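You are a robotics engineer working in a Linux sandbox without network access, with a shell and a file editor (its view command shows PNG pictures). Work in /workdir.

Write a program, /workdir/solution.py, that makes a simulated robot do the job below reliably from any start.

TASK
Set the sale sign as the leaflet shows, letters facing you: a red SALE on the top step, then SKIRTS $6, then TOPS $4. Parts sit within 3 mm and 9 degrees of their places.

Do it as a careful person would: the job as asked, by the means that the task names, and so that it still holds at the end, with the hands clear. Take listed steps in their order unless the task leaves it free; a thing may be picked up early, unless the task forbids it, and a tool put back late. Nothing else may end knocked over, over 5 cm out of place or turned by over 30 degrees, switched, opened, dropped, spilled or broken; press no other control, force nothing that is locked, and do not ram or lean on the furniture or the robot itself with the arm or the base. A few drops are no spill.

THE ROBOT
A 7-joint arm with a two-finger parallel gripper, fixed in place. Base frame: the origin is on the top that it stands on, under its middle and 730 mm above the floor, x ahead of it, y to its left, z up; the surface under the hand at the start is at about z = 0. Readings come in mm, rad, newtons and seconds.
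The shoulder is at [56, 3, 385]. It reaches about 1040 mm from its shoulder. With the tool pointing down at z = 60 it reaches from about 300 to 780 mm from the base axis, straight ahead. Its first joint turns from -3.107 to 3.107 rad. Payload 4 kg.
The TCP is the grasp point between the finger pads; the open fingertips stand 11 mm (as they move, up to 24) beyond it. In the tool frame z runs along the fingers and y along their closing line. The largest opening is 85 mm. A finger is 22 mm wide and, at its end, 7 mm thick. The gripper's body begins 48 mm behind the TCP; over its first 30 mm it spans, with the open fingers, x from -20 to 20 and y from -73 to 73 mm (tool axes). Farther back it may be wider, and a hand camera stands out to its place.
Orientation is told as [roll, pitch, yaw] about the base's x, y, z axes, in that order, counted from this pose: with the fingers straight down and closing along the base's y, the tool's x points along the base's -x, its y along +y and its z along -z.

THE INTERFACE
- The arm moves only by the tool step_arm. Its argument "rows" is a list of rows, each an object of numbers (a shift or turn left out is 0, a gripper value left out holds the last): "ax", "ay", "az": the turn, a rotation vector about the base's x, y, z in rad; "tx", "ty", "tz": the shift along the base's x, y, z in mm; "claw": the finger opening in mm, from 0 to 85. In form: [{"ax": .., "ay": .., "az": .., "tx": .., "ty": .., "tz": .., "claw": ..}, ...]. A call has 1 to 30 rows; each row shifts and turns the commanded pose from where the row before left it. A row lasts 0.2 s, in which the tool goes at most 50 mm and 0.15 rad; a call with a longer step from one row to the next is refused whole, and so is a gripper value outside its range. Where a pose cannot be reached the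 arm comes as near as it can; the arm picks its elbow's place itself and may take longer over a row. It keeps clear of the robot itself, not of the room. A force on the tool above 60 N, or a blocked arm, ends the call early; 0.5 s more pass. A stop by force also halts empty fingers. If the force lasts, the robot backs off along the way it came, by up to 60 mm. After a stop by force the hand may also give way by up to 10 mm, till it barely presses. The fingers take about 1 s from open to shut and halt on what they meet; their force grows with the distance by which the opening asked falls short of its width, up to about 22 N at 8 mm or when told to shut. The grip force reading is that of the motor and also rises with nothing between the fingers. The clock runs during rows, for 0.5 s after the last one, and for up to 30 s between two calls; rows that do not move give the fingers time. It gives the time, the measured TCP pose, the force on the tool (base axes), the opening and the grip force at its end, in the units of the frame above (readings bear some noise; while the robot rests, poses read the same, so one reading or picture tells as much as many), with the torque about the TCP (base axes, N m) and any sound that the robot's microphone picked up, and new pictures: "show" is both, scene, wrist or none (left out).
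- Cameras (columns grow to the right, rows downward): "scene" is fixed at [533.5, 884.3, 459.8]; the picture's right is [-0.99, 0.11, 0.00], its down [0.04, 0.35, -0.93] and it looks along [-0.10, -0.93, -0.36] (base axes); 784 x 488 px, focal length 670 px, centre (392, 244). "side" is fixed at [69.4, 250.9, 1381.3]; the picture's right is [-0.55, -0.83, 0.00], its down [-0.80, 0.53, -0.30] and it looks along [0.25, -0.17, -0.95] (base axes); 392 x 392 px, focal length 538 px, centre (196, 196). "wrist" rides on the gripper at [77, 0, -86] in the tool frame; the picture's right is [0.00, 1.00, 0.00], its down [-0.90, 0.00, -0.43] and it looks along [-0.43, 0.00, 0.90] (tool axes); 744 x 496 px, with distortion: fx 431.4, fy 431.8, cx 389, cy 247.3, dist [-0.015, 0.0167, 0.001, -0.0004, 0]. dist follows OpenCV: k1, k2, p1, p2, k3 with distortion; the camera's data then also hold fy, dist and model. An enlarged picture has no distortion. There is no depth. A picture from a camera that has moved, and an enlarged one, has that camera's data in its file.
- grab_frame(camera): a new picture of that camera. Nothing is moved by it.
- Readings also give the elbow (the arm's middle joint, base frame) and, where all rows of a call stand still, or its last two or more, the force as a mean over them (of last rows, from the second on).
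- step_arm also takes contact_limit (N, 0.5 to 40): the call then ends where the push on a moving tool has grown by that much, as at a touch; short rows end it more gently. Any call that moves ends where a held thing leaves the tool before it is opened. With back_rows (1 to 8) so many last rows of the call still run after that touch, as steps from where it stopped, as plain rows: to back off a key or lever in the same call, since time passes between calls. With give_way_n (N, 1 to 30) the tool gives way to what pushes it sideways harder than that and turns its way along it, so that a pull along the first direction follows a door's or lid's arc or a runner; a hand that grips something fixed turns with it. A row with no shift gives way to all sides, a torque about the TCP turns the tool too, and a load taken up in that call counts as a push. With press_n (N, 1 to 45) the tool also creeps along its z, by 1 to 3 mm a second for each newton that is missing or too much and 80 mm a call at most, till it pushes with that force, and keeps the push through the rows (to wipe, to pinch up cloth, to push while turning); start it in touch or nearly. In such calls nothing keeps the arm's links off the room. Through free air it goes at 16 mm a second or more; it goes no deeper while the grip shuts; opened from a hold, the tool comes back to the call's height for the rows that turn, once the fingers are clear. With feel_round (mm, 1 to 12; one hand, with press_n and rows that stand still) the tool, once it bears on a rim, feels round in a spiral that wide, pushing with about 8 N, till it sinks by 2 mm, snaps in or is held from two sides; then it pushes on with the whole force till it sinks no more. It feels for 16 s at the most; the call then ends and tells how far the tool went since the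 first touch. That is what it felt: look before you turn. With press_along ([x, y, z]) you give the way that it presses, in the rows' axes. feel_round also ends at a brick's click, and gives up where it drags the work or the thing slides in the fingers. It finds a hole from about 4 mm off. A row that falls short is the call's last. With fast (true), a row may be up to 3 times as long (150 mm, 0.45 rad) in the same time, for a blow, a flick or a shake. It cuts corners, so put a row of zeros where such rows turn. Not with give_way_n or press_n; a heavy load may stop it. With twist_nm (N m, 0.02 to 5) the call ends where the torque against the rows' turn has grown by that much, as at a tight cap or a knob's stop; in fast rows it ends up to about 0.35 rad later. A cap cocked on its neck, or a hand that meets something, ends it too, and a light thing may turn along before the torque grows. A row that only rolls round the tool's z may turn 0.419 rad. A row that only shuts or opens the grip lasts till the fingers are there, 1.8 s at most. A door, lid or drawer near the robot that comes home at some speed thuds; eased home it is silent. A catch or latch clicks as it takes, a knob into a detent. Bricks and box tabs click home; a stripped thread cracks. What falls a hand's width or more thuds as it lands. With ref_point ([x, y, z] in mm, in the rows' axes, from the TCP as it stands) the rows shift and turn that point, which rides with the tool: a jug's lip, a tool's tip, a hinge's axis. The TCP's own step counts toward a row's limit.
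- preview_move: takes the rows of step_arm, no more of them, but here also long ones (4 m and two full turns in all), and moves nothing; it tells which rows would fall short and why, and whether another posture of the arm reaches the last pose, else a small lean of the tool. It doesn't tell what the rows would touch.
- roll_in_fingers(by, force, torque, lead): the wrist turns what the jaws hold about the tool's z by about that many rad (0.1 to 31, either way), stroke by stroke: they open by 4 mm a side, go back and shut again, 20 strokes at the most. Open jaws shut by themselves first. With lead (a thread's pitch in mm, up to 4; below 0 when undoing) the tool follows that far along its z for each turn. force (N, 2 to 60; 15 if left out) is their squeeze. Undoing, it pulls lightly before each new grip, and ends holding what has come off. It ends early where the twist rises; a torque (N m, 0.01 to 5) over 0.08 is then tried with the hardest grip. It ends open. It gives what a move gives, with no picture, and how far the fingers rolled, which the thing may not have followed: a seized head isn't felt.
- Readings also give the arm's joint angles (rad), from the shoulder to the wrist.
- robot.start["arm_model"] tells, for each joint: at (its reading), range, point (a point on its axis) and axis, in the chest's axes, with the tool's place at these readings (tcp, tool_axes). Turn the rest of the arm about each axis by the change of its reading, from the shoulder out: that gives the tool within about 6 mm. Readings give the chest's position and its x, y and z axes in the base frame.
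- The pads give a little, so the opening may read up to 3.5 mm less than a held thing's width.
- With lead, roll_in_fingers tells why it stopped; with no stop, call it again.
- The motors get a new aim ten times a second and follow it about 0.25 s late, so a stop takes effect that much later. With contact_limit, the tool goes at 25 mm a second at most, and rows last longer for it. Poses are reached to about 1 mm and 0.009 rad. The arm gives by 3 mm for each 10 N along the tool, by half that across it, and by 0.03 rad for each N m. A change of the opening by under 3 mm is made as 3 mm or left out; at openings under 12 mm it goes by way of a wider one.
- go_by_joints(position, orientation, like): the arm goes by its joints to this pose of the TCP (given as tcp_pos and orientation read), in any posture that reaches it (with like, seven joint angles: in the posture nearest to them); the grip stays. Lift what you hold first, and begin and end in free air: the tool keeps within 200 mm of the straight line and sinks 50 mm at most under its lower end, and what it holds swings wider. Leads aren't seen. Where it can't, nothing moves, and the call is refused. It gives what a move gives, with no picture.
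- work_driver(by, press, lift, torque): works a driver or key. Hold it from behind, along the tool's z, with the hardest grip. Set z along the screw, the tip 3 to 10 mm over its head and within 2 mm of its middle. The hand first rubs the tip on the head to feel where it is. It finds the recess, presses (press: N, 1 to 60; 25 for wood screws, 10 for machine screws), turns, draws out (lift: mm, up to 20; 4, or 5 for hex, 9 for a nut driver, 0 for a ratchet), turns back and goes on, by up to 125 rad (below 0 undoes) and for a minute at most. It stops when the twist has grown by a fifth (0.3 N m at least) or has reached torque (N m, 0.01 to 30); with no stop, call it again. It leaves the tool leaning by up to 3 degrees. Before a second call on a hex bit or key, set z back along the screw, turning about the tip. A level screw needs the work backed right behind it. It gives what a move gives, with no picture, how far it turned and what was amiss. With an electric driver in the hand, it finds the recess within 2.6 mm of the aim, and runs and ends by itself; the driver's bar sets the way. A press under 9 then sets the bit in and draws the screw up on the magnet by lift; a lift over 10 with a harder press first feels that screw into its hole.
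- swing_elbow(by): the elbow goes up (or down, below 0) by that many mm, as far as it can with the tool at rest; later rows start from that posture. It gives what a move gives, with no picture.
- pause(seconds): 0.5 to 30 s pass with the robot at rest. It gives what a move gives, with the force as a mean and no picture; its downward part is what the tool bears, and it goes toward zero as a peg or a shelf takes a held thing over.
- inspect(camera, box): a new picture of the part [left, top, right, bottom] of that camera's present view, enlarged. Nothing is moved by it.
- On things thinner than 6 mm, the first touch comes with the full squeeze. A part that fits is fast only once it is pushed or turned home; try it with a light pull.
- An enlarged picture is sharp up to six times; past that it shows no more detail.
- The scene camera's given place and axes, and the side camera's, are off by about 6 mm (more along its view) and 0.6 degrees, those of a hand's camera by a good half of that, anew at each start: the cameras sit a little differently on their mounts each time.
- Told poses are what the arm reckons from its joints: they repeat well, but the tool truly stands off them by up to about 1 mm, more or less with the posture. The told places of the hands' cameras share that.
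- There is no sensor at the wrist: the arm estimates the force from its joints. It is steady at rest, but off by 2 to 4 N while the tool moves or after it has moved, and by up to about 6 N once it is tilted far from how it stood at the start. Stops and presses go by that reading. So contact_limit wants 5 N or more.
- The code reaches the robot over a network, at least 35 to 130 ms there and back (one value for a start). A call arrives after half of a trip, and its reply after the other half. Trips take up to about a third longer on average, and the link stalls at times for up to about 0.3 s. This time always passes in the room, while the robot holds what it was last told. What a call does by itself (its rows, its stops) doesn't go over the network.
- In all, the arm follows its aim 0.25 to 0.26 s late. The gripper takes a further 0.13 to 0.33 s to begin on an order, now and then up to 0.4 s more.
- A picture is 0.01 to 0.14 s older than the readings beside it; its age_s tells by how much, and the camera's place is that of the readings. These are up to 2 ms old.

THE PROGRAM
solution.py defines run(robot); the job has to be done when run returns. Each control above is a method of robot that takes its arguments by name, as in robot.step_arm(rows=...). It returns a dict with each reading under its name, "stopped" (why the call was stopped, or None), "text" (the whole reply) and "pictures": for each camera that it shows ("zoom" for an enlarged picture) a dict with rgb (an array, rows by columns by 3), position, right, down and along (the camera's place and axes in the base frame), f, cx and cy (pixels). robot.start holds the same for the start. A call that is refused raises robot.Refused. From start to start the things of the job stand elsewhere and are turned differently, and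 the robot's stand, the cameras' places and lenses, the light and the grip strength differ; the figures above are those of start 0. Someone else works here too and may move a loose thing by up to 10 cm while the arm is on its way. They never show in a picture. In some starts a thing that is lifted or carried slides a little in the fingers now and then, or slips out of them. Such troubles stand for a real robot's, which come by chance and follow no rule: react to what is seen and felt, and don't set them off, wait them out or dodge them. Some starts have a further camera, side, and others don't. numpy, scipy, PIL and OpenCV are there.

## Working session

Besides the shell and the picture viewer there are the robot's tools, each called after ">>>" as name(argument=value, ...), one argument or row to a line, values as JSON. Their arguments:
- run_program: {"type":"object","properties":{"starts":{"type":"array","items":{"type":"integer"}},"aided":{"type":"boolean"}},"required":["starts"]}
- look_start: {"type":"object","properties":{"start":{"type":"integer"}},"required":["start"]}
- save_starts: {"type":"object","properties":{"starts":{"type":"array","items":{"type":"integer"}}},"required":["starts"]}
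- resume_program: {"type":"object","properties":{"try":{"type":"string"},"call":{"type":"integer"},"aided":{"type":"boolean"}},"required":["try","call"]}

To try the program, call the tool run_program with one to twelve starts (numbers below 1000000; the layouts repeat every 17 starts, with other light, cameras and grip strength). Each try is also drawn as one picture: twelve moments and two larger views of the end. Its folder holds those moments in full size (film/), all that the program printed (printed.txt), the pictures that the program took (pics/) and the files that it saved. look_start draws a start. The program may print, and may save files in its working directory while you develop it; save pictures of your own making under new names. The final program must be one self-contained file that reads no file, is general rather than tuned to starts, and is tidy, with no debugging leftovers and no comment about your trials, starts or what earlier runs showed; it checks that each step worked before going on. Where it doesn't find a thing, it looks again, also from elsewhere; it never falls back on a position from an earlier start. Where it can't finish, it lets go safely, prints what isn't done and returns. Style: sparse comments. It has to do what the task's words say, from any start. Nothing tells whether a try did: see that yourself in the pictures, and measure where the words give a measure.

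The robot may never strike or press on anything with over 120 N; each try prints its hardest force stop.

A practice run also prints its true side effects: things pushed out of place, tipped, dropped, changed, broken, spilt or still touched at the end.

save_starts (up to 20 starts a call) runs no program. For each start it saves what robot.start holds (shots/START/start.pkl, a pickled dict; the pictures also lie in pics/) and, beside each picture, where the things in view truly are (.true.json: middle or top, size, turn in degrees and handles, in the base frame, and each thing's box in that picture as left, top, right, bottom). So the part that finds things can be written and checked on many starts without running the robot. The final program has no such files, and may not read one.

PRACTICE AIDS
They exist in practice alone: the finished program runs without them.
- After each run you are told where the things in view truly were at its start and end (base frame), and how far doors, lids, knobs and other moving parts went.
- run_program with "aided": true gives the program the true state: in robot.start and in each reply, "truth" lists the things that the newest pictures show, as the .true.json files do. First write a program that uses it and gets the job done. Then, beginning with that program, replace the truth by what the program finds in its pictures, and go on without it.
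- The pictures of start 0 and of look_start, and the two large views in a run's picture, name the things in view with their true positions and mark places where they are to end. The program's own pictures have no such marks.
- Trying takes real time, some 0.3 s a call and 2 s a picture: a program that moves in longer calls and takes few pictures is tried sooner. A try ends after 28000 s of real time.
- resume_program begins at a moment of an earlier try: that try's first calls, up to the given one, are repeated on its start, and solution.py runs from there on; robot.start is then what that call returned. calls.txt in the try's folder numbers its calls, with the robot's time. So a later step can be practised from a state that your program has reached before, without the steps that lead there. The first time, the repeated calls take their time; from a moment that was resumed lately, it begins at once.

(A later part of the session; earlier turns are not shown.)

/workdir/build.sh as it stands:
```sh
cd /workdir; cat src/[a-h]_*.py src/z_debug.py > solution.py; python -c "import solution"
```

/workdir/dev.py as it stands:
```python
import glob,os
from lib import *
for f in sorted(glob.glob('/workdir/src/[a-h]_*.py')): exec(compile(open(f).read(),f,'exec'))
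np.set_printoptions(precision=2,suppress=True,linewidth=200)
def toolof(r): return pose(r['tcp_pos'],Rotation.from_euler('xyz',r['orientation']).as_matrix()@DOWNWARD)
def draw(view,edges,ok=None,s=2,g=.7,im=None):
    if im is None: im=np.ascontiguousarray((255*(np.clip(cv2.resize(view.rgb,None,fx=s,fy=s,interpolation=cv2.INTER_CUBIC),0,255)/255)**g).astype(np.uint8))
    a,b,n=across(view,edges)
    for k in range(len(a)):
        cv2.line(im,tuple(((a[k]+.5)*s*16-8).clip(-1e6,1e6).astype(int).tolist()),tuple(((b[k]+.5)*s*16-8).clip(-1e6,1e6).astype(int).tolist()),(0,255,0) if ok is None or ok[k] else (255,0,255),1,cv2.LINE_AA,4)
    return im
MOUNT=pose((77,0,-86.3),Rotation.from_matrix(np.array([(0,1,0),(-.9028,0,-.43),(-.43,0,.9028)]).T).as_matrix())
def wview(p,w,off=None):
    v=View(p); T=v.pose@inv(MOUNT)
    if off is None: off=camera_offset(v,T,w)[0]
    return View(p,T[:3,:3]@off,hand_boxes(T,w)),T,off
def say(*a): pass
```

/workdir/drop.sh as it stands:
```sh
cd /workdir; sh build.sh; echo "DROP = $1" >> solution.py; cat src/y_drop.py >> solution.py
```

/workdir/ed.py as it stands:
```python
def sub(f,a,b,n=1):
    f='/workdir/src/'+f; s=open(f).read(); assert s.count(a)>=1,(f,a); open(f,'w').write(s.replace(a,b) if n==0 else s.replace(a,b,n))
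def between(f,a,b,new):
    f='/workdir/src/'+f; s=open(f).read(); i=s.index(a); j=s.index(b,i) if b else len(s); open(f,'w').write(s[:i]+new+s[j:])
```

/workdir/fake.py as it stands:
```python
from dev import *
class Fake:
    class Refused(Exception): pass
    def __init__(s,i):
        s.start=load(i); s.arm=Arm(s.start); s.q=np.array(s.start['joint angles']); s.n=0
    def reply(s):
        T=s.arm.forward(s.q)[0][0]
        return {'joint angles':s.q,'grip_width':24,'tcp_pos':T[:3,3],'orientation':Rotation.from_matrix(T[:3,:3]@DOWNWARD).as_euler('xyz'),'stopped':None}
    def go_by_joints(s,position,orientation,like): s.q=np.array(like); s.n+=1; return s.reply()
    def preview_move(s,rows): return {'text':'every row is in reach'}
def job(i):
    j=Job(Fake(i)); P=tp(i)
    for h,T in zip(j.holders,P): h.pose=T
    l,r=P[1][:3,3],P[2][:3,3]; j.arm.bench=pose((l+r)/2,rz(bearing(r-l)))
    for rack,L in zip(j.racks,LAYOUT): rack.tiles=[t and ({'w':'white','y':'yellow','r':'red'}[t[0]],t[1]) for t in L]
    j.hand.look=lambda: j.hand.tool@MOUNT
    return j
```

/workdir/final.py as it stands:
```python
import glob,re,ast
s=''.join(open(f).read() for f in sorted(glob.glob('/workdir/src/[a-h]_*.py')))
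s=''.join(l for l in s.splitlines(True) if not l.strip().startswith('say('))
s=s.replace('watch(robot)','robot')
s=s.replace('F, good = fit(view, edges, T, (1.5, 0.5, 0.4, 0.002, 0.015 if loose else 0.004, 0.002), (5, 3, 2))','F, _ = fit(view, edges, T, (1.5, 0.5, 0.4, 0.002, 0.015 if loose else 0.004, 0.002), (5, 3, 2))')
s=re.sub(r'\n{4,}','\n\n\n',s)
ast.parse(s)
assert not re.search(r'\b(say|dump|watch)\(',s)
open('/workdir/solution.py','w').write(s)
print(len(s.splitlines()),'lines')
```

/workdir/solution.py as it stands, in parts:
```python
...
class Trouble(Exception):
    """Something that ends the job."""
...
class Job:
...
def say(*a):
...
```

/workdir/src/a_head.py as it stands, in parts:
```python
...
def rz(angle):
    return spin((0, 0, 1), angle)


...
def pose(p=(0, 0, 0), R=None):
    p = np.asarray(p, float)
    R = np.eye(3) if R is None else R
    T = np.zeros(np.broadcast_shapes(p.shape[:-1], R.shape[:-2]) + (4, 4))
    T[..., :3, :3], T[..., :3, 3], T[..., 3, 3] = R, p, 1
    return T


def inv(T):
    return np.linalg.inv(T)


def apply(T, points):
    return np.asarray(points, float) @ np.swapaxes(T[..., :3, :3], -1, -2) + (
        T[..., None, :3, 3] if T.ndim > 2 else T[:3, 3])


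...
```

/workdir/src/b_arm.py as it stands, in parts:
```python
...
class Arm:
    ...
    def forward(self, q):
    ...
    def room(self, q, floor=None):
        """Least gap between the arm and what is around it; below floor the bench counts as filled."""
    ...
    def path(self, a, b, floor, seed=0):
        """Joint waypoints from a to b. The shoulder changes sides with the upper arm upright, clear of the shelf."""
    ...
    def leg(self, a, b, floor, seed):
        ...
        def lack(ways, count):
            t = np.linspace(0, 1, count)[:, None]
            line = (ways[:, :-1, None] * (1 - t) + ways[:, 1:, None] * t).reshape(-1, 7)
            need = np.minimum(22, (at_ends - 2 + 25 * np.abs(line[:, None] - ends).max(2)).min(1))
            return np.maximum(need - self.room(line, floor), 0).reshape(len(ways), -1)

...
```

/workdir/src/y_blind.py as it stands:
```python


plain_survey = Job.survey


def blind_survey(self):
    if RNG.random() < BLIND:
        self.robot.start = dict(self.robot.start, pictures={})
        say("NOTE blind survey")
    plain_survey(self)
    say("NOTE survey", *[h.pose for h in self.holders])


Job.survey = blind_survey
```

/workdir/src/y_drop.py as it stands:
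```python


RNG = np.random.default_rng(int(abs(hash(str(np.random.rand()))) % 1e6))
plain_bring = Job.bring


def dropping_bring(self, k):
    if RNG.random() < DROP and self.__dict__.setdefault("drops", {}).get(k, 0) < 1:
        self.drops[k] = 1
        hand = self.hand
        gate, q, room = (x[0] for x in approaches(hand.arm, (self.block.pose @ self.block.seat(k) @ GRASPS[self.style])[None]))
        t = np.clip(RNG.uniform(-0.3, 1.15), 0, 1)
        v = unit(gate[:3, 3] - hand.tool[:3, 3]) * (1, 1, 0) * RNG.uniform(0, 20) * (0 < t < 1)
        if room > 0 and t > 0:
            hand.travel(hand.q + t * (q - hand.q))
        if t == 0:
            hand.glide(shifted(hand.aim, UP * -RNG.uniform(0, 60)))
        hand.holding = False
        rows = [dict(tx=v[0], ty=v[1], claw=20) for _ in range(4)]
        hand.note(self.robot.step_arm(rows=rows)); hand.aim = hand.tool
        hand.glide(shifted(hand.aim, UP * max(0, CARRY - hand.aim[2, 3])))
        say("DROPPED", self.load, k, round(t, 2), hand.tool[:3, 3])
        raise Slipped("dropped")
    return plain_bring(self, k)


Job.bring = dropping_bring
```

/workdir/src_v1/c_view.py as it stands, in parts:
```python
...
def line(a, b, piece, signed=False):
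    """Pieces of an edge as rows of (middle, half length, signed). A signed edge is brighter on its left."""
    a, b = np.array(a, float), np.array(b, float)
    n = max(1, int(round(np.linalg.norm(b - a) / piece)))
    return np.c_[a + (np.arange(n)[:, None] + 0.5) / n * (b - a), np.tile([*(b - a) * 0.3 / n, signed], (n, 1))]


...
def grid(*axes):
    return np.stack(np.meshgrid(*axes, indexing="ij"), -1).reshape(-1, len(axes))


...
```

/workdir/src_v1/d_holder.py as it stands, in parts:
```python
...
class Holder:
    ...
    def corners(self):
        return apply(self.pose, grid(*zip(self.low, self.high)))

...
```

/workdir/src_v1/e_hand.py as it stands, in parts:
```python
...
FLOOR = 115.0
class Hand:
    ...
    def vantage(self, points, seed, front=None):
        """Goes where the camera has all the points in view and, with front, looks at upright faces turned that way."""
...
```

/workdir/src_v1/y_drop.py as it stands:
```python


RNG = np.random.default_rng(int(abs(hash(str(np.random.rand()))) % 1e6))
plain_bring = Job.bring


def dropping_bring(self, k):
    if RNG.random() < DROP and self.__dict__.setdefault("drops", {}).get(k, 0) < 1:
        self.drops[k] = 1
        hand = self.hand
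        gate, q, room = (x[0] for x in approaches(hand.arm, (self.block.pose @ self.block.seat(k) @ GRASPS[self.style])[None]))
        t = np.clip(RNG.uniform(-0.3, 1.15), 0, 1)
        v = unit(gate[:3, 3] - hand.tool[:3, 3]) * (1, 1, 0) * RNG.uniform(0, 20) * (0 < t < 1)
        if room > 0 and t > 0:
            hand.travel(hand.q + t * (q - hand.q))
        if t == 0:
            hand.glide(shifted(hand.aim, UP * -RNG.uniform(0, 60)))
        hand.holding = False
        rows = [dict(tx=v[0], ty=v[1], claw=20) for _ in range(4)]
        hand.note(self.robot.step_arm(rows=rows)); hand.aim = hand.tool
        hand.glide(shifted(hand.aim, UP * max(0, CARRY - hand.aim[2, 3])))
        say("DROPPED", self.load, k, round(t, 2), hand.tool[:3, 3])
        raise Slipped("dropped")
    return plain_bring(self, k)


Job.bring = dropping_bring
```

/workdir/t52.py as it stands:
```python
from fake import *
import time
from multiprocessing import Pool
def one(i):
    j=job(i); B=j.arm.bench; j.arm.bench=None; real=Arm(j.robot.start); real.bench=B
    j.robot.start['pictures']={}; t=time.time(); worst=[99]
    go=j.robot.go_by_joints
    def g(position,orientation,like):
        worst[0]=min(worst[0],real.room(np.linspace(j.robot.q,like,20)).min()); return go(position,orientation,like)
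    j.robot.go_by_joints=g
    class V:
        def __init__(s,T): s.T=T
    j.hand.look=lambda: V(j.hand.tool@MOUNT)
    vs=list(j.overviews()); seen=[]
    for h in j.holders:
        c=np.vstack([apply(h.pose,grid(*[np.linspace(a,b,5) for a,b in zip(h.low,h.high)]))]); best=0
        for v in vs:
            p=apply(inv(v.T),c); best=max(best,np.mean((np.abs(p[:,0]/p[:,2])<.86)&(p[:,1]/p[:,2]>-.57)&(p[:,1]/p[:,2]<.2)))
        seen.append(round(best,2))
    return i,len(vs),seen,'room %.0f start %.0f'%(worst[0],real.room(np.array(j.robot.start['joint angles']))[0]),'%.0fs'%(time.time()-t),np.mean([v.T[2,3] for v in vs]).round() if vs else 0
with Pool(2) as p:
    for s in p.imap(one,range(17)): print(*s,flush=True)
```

```bash
cd /workdir; cat > t53.py <<'E'
from fake import *
import time
for i in (0,1,2,4):
    j=job(i); j.arm.bench=None
    print(i,j.hand.q,j.arm.room(j.hand.q,FLOOR))
    got=[]
    j.hand.travel=lambda q: got.append(q)
    for seed,turn in enumerate((0,1,-1)):
        got.clear(); j.hand.vantage(apply(pose(j.arm.shoulder * (1, 1, 0), rz(turn)), grid((250, 600), (-130, 130), [0])), seed)
        print('  ',turn,len(got),got and (got[0],j.arm.forward(got[0])[0][0,:3,3]))
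        if got and turn==0:
            t=time.time()
            try: print('   path',len(j.arm.path(j.hand.q,got[0],FLOOR)))
            except Blocked: print('   blocked')
            print('  ',time.time()-t)
E
OMP_NUM_THREADS=1 timeout 300 python t53.py
```

```text
0 [-2.17 -0.75 -1.47  2.09 -0.79  1.26 -2.1 ] [-149.28]
   0 5 (array([ 1.49,  1.32,  1.7 ,  1.93, -0.93,  1.27,  2.  ]), array([431.17, 129.29, 212.36]))
   blocked
   11.63143539428711
   1 2 (array([ 1.56,  1.32,  1.86,  1.96, -1.3 ,  1.85, -0.18]), array([332.97, 308.23, 220.78]))
   -1 5 (array([ 0.89,  1.32,  2.19,  2.47, -0.84,  1.27, -0.76]), array([ 244.28, -130.41,  250.44]))
1 [ 0.71  0.35 -0.12  1.69  0.04  1.1   2.3 ] [-151.21]
   0 5 (array([ 1.49,  1.32,  1.7 ,  1.93, -0.93,  1.27,  2.  ]), array([431.07, 129.42, 212.36]))
   path 4
   11.126458168029785
   1 2 (array([ 1.56,  1.32,  1.86,  1.96, -1.3 ,  1.85, -0.18]), array([332.87, 308.35, 220.78]))
   -1 5 (array([ 0.29,  1.32,  1.69,  1.84, -0.99,  1.35,  2.16]), array([ 365.43, -288.31,  206.26]))
2 [ 1.32  1.05  1.98  2.15 -0.92  1.59 -2.2 ] [-50.66]
   0 5 (array([ 1.49,  1.32,  1.7 ,  1.93, -0.93,  1.27,  2.  ]), array([431.07, 129.49, 212.36]))
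   path 1
   0.0019364356994628906
   1 2 (array([ 1.56,  1.32,  1.86,  1.96, -1.3 ,  1.85, -0.18]), array([332.87, 308.43, 220.78]))
   -1 5 (array([ 0.89,  1.32,  2.19,  2.47, -0.84,  1.27, -0.76]), array([ 244.18, -130.21,  250.44]))
4 [-1.97  1.08 -1.65  2.06  1.1   1.41  3.06] [-52.45]
   0 5 (array([ 1.49,  1.32,  1.7 ,  1.93, -0.93,  1.27,  2.  ]), array([430.97, 129.42, 212.36]))
   path 3
   0.8023490905761719
   1 2 (array([ 1.56,  1.32,  1.86,  1.96, -1.3 ,  1.85, -0.18]), array([332.77, 308.35, 220.78]))
   -1 5 (array([ 0.29,  1.32,  1.69,  1.84, -0.99,  1.35,  2.16]), array([ 365.33, -288.31,  206.26]))
```

```bash
cd /workdir; python - <<'E'
from ed import *
between('b_arm.py','        """Points in the bench\'s frame.','    def room(','''        """Points in the bench's frame. Until that is known, its back may be anywhere ahead or to the right."""
        if self.bench is not None:
            return apply(inv(self.bench), points)
        out = ((points - self.shoulder) @ rz(np.linspace(-0.9, 0.1, 5))[:, :, 0].T).max(-1)
        return np.stack([0 * out, out - 240, points[..., 2]], -1)

''')
E
OMP_NUM_THREADS=1 timeout 400 python t52.py
```

```text
0 10 [np.float64(1.0), np.float64(0.92), np.float64(1.0)] room -45 start -45 4s 269.0
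1 10 [np.float64(0.91), np.float64(0.74), np.float64(1.0)] room 24 start 91 2s 272.0
2 10 [np.float64(1.0), np.float64(1.0), np.float64(1.0)] room -36 start -36 2s 272.0
3 10 [np.float64(1.0), np.float64(1.0), np.float64(1.0)] room -40 start -40 2s 272.0
4 10 [np.float64(0.95), np.float64(1.0), np.float64(1.0)] room -6 start -6 3s 272.0
5 10 [np.float64(1.0), np.float64(1.0), np.float64(1.0)] room -40 start 27 2s 272.0
6 10 [np.float64(1.0), np.float64(1.0), np.float64(1.0)] room -32 start -32 2s 269.0
7 10 [np.float64(1.0), np.float64(1.0), np.float64(1.0)] room -19 start -19 2s 272.0
8 10 [np.float64(1.0), np.float64(1.0), np.float64(1.0)] room 10 start 10 14s 272.0
9 10 [np.float64(1.0), np.float64(1.0), np.float64(1.0)] room -33 start -33 1s 269.0
10 10 [np.float64(0.98), np.float64(0.9), np.float64(1.0)] room 3 start 10 13s 269.0
11 10 [np.float64(0.94), np.float64(0.95), np.float64(1.0)] room 24 start 26 2s 272.0
12 10 [np.float64(1.0), np.float64(1.0), np.float64(1.0)] room -37 start -37 1s 272.0
13 10 [np.float64(0.99), np.float64(0.99), np.float64(1.0)] room -32 start -32 1s 269.0
14 10 [np.float64(1.0), np.float64(1.0), np.float64(1.0)] room -70 start -21 1s 269.0
15 10 [np.float64(0.98), np.float64(1.0), np.float64(1.0)] room -16 start -16 12s 269.0
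16 10 [np.float64(1.0), np.float64(1.0), np.float64(1.0)] room -33 start -33 7s 272.0
```

```bash
cd /workdir; python - <<'E'
from ed import *
sub('b_arm.py','(at_ends - 2 + 25 * np.abs(line[:, None] - ends).max(2))','(at_ends - 2 + np.maximum(25, -at_ends) * np.abs(line[:, None] - ends).max(2))')
E
OMP_NUM_THREADS=1 timeout 280 python t52.py | cut -d']' -f2 | paste -sd'|'
cat > t54.py <<'E'
from fake import *
import time
from multiprocessing import Pool
def one(i):
    j=job(i); t=time.time(); worst=[]
    go=j.robot.go_by_joints
    def g(position,orientation,like):
        worst.append(j.arm.room(np.linspace(j.robot.q,like,20)).min().round()); return go(position,orientation,like)
    j.robot.go_by_joints=g
    r=j.racks[0]; v=j.hand.vantage(r.corners(),0,-r.pose[:3,1])
    return i,v is not None,np.array(worst),'%.0fs'%(time.time()-t)
with Pool(2) as p:
    print(' | '.join(' '.join(map(str,s)) for s in p.imap(one,range(17))))
E
OMP_NUM_THREADS=1 timeout 280 python t54.py
```

```text
 room -45 start -45 15s 269.0| room 4 start 91 2s 272.0| room -36 start -36 1s 272.0| room -40 start -40 2s 272.0| room -6 start -6 3s 272.0| room -13 start 27 2s 272.0| room -32 start -32 1s 269.0| room -19 start -19 12s 272.0| room 10 start 10 14s 272.0| room -33 start -33 2s 269.0| room 3 start 10 12s 269.0| room 18 start 26 12s 272.0| room -37 start -37 1s 272.0| room -32 start -32 1s 269.0| room -21 start -21 12s 269.0| room -16 start -16 12s 269.0| room -33 start -33 146s 275.0
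0 True [-45.  -2.  32.  22.  31.  46.  49.  42.] 0s | 1 True [84.] 0s | 2 True [-36.  -5.  32.  26.] 0s | 3 True [-40.] 0s | 4 True [-8. 10. 74. 48. 43. 81.] 11s | 5 True [22.] 0s | 6 True [-32.  -1.  34.] 0s | 7 True [-19.  56.  71.] 0s | 8 True [10. 21. 53. 71. 31. 31. 44. 49. 66.] 4s | 9 True [-33.  19.] 0s | 10 True [10. 41. 23. 48. 71. 87. 85. 85.] 8s | 11 True [26. 74.] 0s | 12 True [-37.  12.] 0s | 13 True [-32. -11.] 0s | 14 True [-21.  44.  33.  22.  29.] 1s | 15 True [-16.   6.  46.  65.  65.] 1s | 16 True [-33.   6.  21.  26.  26.  39.  21.  44.] 5s
```

```bash
cd /workdir; sh drop.sh 0; printf 'CAP = 200\nBLIND = 1\n' >> solution.py; cat src/y_blind.py >> solution.py; cat >> solution.py <<'E'


def failing_bring(self, k):
    say("NOTE forced trouble", k)
    if k == 1:
        self.free_slots = lambda: []
    raise Trouble("forced")


Job.bring = failing_bring
E
python -c "import solution"
```

```text
(no output)
```

>>> run_program(
  starts=[72,73,76,86],
  aided=true,
)

```text
start 72: the program ran to its end; ended at 197 s after 77 calls; force stops 0; side effects: none; picture: runs/024_start72/film.png
truly, at the start (base frame, mm): sign block middle [415.0, -82.0, 28.0], turned -131.0 degrees; letter tile middle [172.0, -220.0, 27.0], turned -135.0 degrees; letter tile middle [213.0, -261.0, 27.0], turned -135.0 degrees; letter tile middle [183.0, -291.0, 27.0], turned -135.0 degrees; letter tile middle [254.0, -302.0, 27.0], turned -135.0 degrees; letter tile middle [680.0, 123.0, 27.0], turned -141.0 degrees; letter tile middle [677.0, 195.0, 27.0], turned -141.0 degrees; letter tile middle [714.0, 150.0, 27.0], turned -141.0 degrees; letter tile middle [574.0, 185.0, 27.0], turned -141.0 degrees; letter tile middle [111.0, -280.0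, 27.0], turned -135.0 degrees; letter tile middle [541.0, 158.0, 27.0], turned -141.0 degrees; price tile middle [244.0, -230.0, 27.0], turned -135.0 degrees; price tile middle [577.0, 113.0, 27.0], turned -141.0 degrees; letter tile middle [647.0, 95.0, 27.0], turned -141.0 degrees; letter tile middle [203.0, -189.0, 27.0], turned -135.0 degrees; letter tile middle [224.0, -332.0, 27.0], turned -135.0 degrees
truly, at the end (base frame, mm): sign block middle [415.0, -82.0, 28.0], turned -131.0 degrees; letter tile middle [613.0, 68.0, 27.0], turned -141.0 degrees; letter tile middle [432.0, 311.0, 22.0], turned 48.0 degrees; letter tile middle [183.0, -291.0, 27.0], turned -135.0 degrees; letter tile middle [254.0, -302.0, 27.0], turned -135.0 degrees; letter tile middle [680.0, 123.0, 27.0], turned -141.0 degrees; letter tile middle [677.0, 195.0, 27.0], turned -141.0 degrees; letter tile middle [714.0, 150.0, 27.0], turned -141.0 degrees; letter tile middle [574.0, 185.0, 27.0], turned -141.0 degrees; letter tile middle [111.0, -280.0, 27.0], turned -135.0 degrees; letter tile middle [541.0, 158.0, 27.0], turned -141.0 degrees; price tile middle [244.0, -230.0, 27.0], turned -135.0 degrees; price tile middle [577.0, 113.0, 27.0], turned -141.0 degrees; letter tile middle [647.0, 95.0, 27.0], turned -141.0 degrees; letter tile middle [203.0, -189.0, 27.0], turned -135.0 degrees; letter tile middle [224.0, -332.0, 27.0], turned -135.0 degrees
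The red S cannot be set: forced
The red A cannot be set: forced
Not done: red S on the top step, red A on the top step, red L on the top step, red E on the top step, white S on the middle step, white K on the middle step, white I on the middle step, white R on the middle step, white T on the middle step, white S on the middle step, yellow $ on the middle step, yellow 6 on the middle step, white T on the lowest step, white O on the lowest step, white P on the lowest step, white S on the lowest step, yellow $ on the lowest step, yellow 4 on the lowest step

start 73: the program ran to its end; ended at 233 s after 78 calls; force stops 0; side effects: none; picture: runs/024_start73/film.png
truly, at the start (base frame, mm): sign block middle [389.0, 158.0, 28.0], turned -89.0 degrees; letter tile middle [268.0, -133.0, 27.0], turned -86.0 degrees; letter tile middle [326.0, -129.0, 27.0], turned -86.0 degrees; letter tile middle [329.0, -172.0, 27.0], turned -86.0 degrees; letter tile middle [384.0, -125.0, 27.0], turned -86.0 degrees; letter tile middle [403.0, 468.0, 27.0], turned -90.0 degrees; letter tile middle [346.0, 512.0, 27.0], turned -90.0 degrees; letter tile middle [404.0, 511.0, 27.0], turned -90.0 degrees; letter tile middle [287.0, 426.0, 27.0], turned -90.0 degrees; letter tile middle [274.0, -219.0, 27.0], turned -86.0 degrees; letter tile middle [287.0, 383.0, 27.0], turned -90.0 degrees; price tile middle [323.0, -86.0, 27.0], turned -86.0 degrees; price tile middle [345.0, 383.0, 27.0], turned -90.0 degrees; letter tile middle [403.0, 425.0, 27.0], turned -90.0 degrees; letter tile middle [265.0, -90.0, 27.0], turned -86.0 degrees; letter tile middle [387.0, -168.0, 27.0], turned -86.0 degrees
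truly, at the end (base frame, mm): sign block middle [389.0, 158.0, 28.0], turned -89.0 degrees; letter tile middle [403.0, 383.0, 27.0], turned -90.0 degrees; letter tile middle [97.0, 482.0, 22.0], turned 91.0 degrees; letter tile middle [329.0, -172.0, 27.0], turned -86.0 degrees; letter tile middle [384.0, -125.0, 27.0], turned -86.0 degrees; letter tile middle [403.0, 468.0, 27.0], turned -90.0 degrees; letter tile middle [346.0, 512.0, 27.0], turned -90.0 degrees; letter tile middle [404.0, 511.0, 27.0], turned -90.0 degrees; letter tile middle [287.0, 426.0, 27.0], turned -90.0 degrees; letter tile middle [274.0, -219.0, 27.0], turned -86.0 degrees; letter tile middle [287.0, 383.0, 27.0], turned -90.0 degrees; price tile middle [323.0, -86.0, 27.0], turned -86.0 degrees; price tile middle [345.0, 383.0, 27.0], turned -90.0 degrees; letter tile middle [403.0, 425.0, 27.0], turned -90.0 degrees; letter tile middle [265.0, -90.0, 27.0], turned -86.0 degrees; letter tile middle [387.0, -168.0, 27.0], turned -86.0 degrees
The red S cannot be set: forced
The red A cannot be set: forced
Not done: red S on the top step, red A on the top step, red L on the top step, red E on the top step, white S on the middle step, white K on the middle step, white I on the middle step, white R on the middle step, white T on the middle step, white S on the middle step, yellow $ on the middle step, yellow 6 on the middle step, white T on the lowest step, white O on the lowest step, white P on the lowest step, white S on the lowest step, yellow $ on the lowest step, yellow 4 on the lowest step

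start 76: the program ran to its end; ended at 224 s after 76 calls; force stops 0; side effects: none; picture: runs/024_start76/film.png
truly, at the start (base frame, mm): sign block middle [357.0, -152.0, 28.0], turned -137.0 degrees; letter tile middle [101.0, -290.0, 27.0], turned -135.0 degrees; letter tile middle [142.0, -331.0, 27.0], turned -135.0 degrees; letter tile middle [112.0, -362.0, 27.0], turned -135.0 degrees; letter tile middle [183.0, -372.0, 27.0], turned -135.0 degrees; letter tile middle [621.0, 53.0, 27.0], turned -137.0 degrees; letter tile middle [613.0, 125.0, 27.0], turned -137.0 degrees; letter tile middle [652.0, 82.0, 27.0], turned -137.0 degrees; letter tile middle [510.0, 109.0, 27.0], turned -137.0 degrees; letter tile middle [41.0, -351.0, 27.0], turned -135.0 degrees; letter tile middle [479.0, 79.0, 27.0], turned -137.0 degrees; price tile middle [173.0, -301.0, 27.0], turned -135.0 degrees; price tile middle [518.0, 37.0, 27.0], turned -137.0 degrees; letter tile middle [589.0, 24.0, 27.0], turned -137.0 degrees; letter tile middle [132.0, -260.0, 27.0], turned -135.0 degrees; letter tile middle [153.0, -403.0, 27.0], turned -135.0 degrees
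truly, at the end (base frame, mm): sign block middle [357.0, -152.0, 28.0], turned -137.0 degrees; letter tile middle [557.0, -5.0, 27.0], turned -137.0 degrees; letter tile middle [421.0, 290.0, 22.0], turned 43.0 degrees; letter tile middle [112.0, -362.0, 27.0], turned -135.0 degrees; letter tile middle [184.0, -372.0, 27.0], turned -135.0 degrees; letter tile middle [621.0, 53.0, 27.0], turned -137.0 degrees; letter tile middle [613.0, 125.0, 27.0], turned -137.0 degrees; letter tile middle [652.0, 82.0, 27.0], turned -137.0 degrees; letter tile middle [510.0, 109.0, 27.0], turned -137.0 degrees; letter tile middle [41.0, -351.0, 27.0], turned -135.0 degrees; letter tile middle [479.0, 79.0, 27.0], turned -137.0 degrees; price tile middle [173.0, -301.0, 27.0], turned -135.0 degrees; price tile middle [518.0, 37.0, 27.0], turned -137.0 degrees; letter tile middle [589.0, 24.0, 27.0], turned -137.0 degrees; letter tile middle [132.0, -260.0, 27.0], turned -135.0 degrees; letter tile middle [153.0, -403.0, 27.0], turned -135.0 degrees
The red S cannot be set: forced
The red A cannot be set: forced
Not done: red S on the top step, red A on the top step, red L on the top step, red E on the top step, white S on the middle step, white K on the middle step, white I on the middle step, white R on the middle step, white T on the middle step, white S on the middle step, yellow $ on the middle step, yellow 6 on the middle step, white T on the lowest step, white O on the lowest step, white P on the lowest step, white S on the lowest step, yellow $ on the lowest step, yellow 4 on the lowest step

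start 86: the program ran to its end; ended at 141 s after 60 calls; force stops 0; side effects: none; picture: runs/024_start86/film.png
truly, at the start (base frame, mm): sign block middle [452.0, 55.0, 28.0], turned 132.0 degrees; letter tile middle [208.0, -184.0, 27.0], turned -135.0 degrees; letter tile middle [249.0, -225.0, 27.0], turned -135.0 degrees; letter tile middle [218.0, -256.0, 27.0], turned -135.0 degrees; letter tile middle [290.0, -266.0, 27.0], turned -135.0 degrees; letter tile middle [723.0, 168.0, 27.0], turned -138.0 degrees; letter tile middle [716.0, 240.0, 27.0], turned -138.0 degrees; letter tile middle [755.0, 197.0, 27.0], turned -138.0 degrees; letter tile middle [613.0, 224.0, 27.0], turned -138.0 degrees; letter tile middle [147.0, -245.0, 27.0], turned -135.0 degrees; letter tile middle [582.0, 195.0, 27.0], turned -138.0 degrees; price tile middle [279.0, -195.0, 27.0], turned -135.0 degrees; price tile middle [621.0, 153.0, 27.0], turned -138.0 degrees; letter tile middle [692.0, 139.0, 27.0], turned -138.0 degrees; letter tile middle [238.0, -154.0, 27.0], turned -135.0 degrees; letter tile middle [259.0, -297.0, 27.0], turned -135.0 degrees
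truly, at the end (base frame, mm): sign block middle [452.0, 55.0, 28.0], turned 132.0 degrees; letter tile middle [660.0, 110.0, 27.0], turned -138.0 degrees; letter tile middle [486.0, 369.0, 22.0], turned -48.0 degrees; letter tile middle [218.0, -256.0, 27.0], turned -135.0 degrees; letter tile middle [290.0, -266.0, 27.0], turned -135.0 degrees; letter tile middle [723.0, 168.0, 27.0], turned -138.0 degrees; letter tile middle [716.0, 240.0, 27.0], turned -138.0 degrees; letter tile middle [755.0, 197.0, 27.0], turned -138.0 degrees; letter tile middle [613.0, 224.0, 27.0], turned -138.0 degrees; letter tile middle [147.0, -245.0, 27.0], turned -135.0 degrees; letter tile middle [582.0, 195.0, 27.0], turned -138.0 degrees; price tile middle [279.0, -195.0, 27.0], turned -135.0 degrees; price tile middle [621.0, 153.0, 27.0], turned -138.0 degrees; letter tile middle [692.0, 139.0, 27.0], turned -138.0 degrees; letter tile middle [238.0, -154.0, 27.0], turned -135.0 degrees; letter tile middle [259.0, -297.0, 27.0], turned -135.0 degrees
The red S cannot be set: forced
The red A cannot be set: forced
Not done: red S on the top step, red A on the top step, red L on the top step, red E on the top step, white S on the middle step, white K on the middle step, white I on the middle step, white R on the middle step, white T on the middle step, white S on the middle step, yellow $ on the middle step, yellow 6 on the middle step, white T on the lowest step, white O on the lowest step, white P on the lowest step, white S on the lowest step, yellow $ on the lowest step, yellow 4 on the lowest step
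```

```bash
cd /workdir; for f in runs/024_*/log.txt; do echo == $f; grep -E "NOTE|locate|TROUBLE|SETBACK|STOP|PLACE|set down|REFUSED" $f | sed 's/  */ /g' | cut -c1-170; done
```

```text
== runs/024_start72/log.txt
3 3s NOTE blind survey
27 74s NOTE survey [413.70 -81.98 0.00 | -0.0 -0.0 -131.3] [626.32 152.24 0.00 | -0.0 -0.0 -141.1] [196.94 -273.97 0.00 | -0.0 -0.0 -135.1]
29 80s locate left rack [-0.34 -0.66 -0.44 | -0.1 -0.1 0.0] 0.97
34 99s locate right rack [0.29 1.51 0.20 | 0.1 0.1 0.1] 0.95
40 117s locate block [-1.34 0.22 -0.94 | 0.3 0.0 -0.0] 0.96
49 130s NOTE forced trouble 0
49 130s TROUBLE forced
53 138s PLACE ('red', 'S') left rack 11
67 163s NOTE forced trouble 1
67 163s TROUBLE forced
72 187s STOP step_arm stopped in row 24: the force on the tool changed by as much as was asked; the commanded pose now lies on the row's line, as far along as the tool go
72 187s set down [ 0.42 -0.2 19.7 ] [-1.8, 0.4, 0.4]
77 196s locate block [1.68 1.23 -0.37 | 0.0 -0.3 -0.3] 0.67
== runs/024_start73/log.txt
3 3s NOTE blind survey
23 97s NOTE survey [388.22 159.05 0.00 | 0.0 0.0 -88.8] [346.23 446.02 0.00 | -0.0 -0.0 -90.3] [324.33 -151.70 0.00 | 0.0 0.0 -86.3]
25 103s locate left rack [-0.48 -0.96 -0.51 | -0.0 -0.0 -0.1] 0.89
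29 118s locate right rack [0.98 3.17 -0.69 | -0.1 0.1 -0.0] 0.93
35 140s locate block [1.31 -1.02 -0.19 | 0.3 0.2 -0.1] 0.96
46 160s NOTE forced trouble 0
46 160s TROUBLE forced
50 167s PLACE ('red', 'S') left rack 11
64 191s NOTE forced trouble 1
64 191s TROUBLE forced
72 220s STOP step_arm stopped in row 23: the force on the tool changed by as much as was asked; the commanded pose now lies on the row's line, as far along as the tool go
72 220s set down [-0.44 0.4 21.5 ] [-0.1, -0.6, 0.1]
78 233s locate block [-0.64 2.27 0.26 | 0.1 0.1 0.1] 0.96
== runs/024_start76/log.txt
3 4s NOTE blind survey
23 98s NOTE survey [357.20 -157.68 0.00 | -0.0 -0.0 -137.2] [564.92 81.74 0.00 | -0.0 -0.0 -137.0] [116.81 -349.19 0.00 | -0.0 -0.0 -145.7]
25 105s locate left rack [1.11 1.25 -0.70 | -0.1 -0.1 -0.1] 0.99
31 126s locate right rack [-9.89 3.62 -0.65 | -0.0 -0.2 10.7] 0.95
36 139s locate block [-2.69 -5.13 -0.07 | -0.1 -0.2 0.5] 0.92
46 156s NOTE forced trouble 0
46 156s TROUBLE forced
50 164s PLACE ('red', 'S') left rack 11
64 188s NOTE forced trouble 1
64 188s TROUBLE forced
70 213s STOP step_arm stopped in row 24: the force on the tool changed by as much as was asked; the commanded pose now lies on the row's line, as far along as the tool go
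70 213s set down [ 0.04 0.02 20. ] [-0.3, -0.4, 1.9]
76 224s locate block [0.53 -0.21 -0.27 | 0.0 -0.2 -0.2] 0.95
== runs/024_start86/log.txt
3 3s NOTE blind survey
10 21s NOTE survey [451.60 54.99 0.00 | 0.0 0.0 131.9] [667.87 195.79 0.00 | -0.0 -0.0 -137.7] [234.47 -237.15 0.00 | -0.0 -0.0 -134.9]
12 28s locate left rack [-0.09 -0.35 -0.61 | -0.3 0.1 0.0] 0.95
16 44s locate right rack [2.81 0.66 -0.97 | -0.3 0.2 -0.0] 0.96
21 58s locate block [-0.52 1.46 -0.67 | 0.3 0.0 -0.2] 0.99
31 75s NOTE forced trouble 0
31 75s TROUBLE forced
35 82s PLACE ('red', 'S') left rack 11
49 106s NOTE forced trouble 1
49 106s TROUBLE forced
54 129s STOP step_arm stopped in row 24: the force on the tool changed by as much as was asked; the commanded pose now lies on the row's line, as far along as the tool go
54 129s set down [-0.13 0.29 20.2 ] [0.8, 0.3, 1.3]
60 141s locate block [0.24 -2.65 -1.14 | -0.4 -0.2 0.2] 0.99
```

```bash
cd /workdir && python final.py && python -c "import solution; print('ok')" && wc -l solution.py && ls
```

```text
1461 lines
ok
1461 solution.py
base_x.py
build.sh
dev.py
drop.sh
drops.pkl
dump.py
ed.py
ends.py
fake.py
fallback_1.py
final.py
found.pkl
kin.py
lib.py
mkres.py
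pics
rp.py
runs
shots
sm.sh
sm2.sh
solution.py
src
src_before_stray
src_v1
start0
t10.py
t11.py
t12.py
t13.py
t14.py
t15.py
t16.py
t17.py
t18.py
t19.py
t2.py
t20.py
t21.py
t22.py
t23.py
t24.py
t25.py
t26.py
t27.py
t28.py
t29.py
t3.py
t30.py
t31.py
t32.py
t33.py
t34.py
t35.py
t36.py
t37.py
t38.py
t39.py
t4.py
t40.py
t41.py
t42.py
t43.py
t44.py
t45.py
t46.py
t47.py
t48.py
t49.py
t5.py
t50.py
t51.py
t52.py
t53.py
t54.py
t6.py
t7.py
t8.py
t9.py
t_arm.py
v
```

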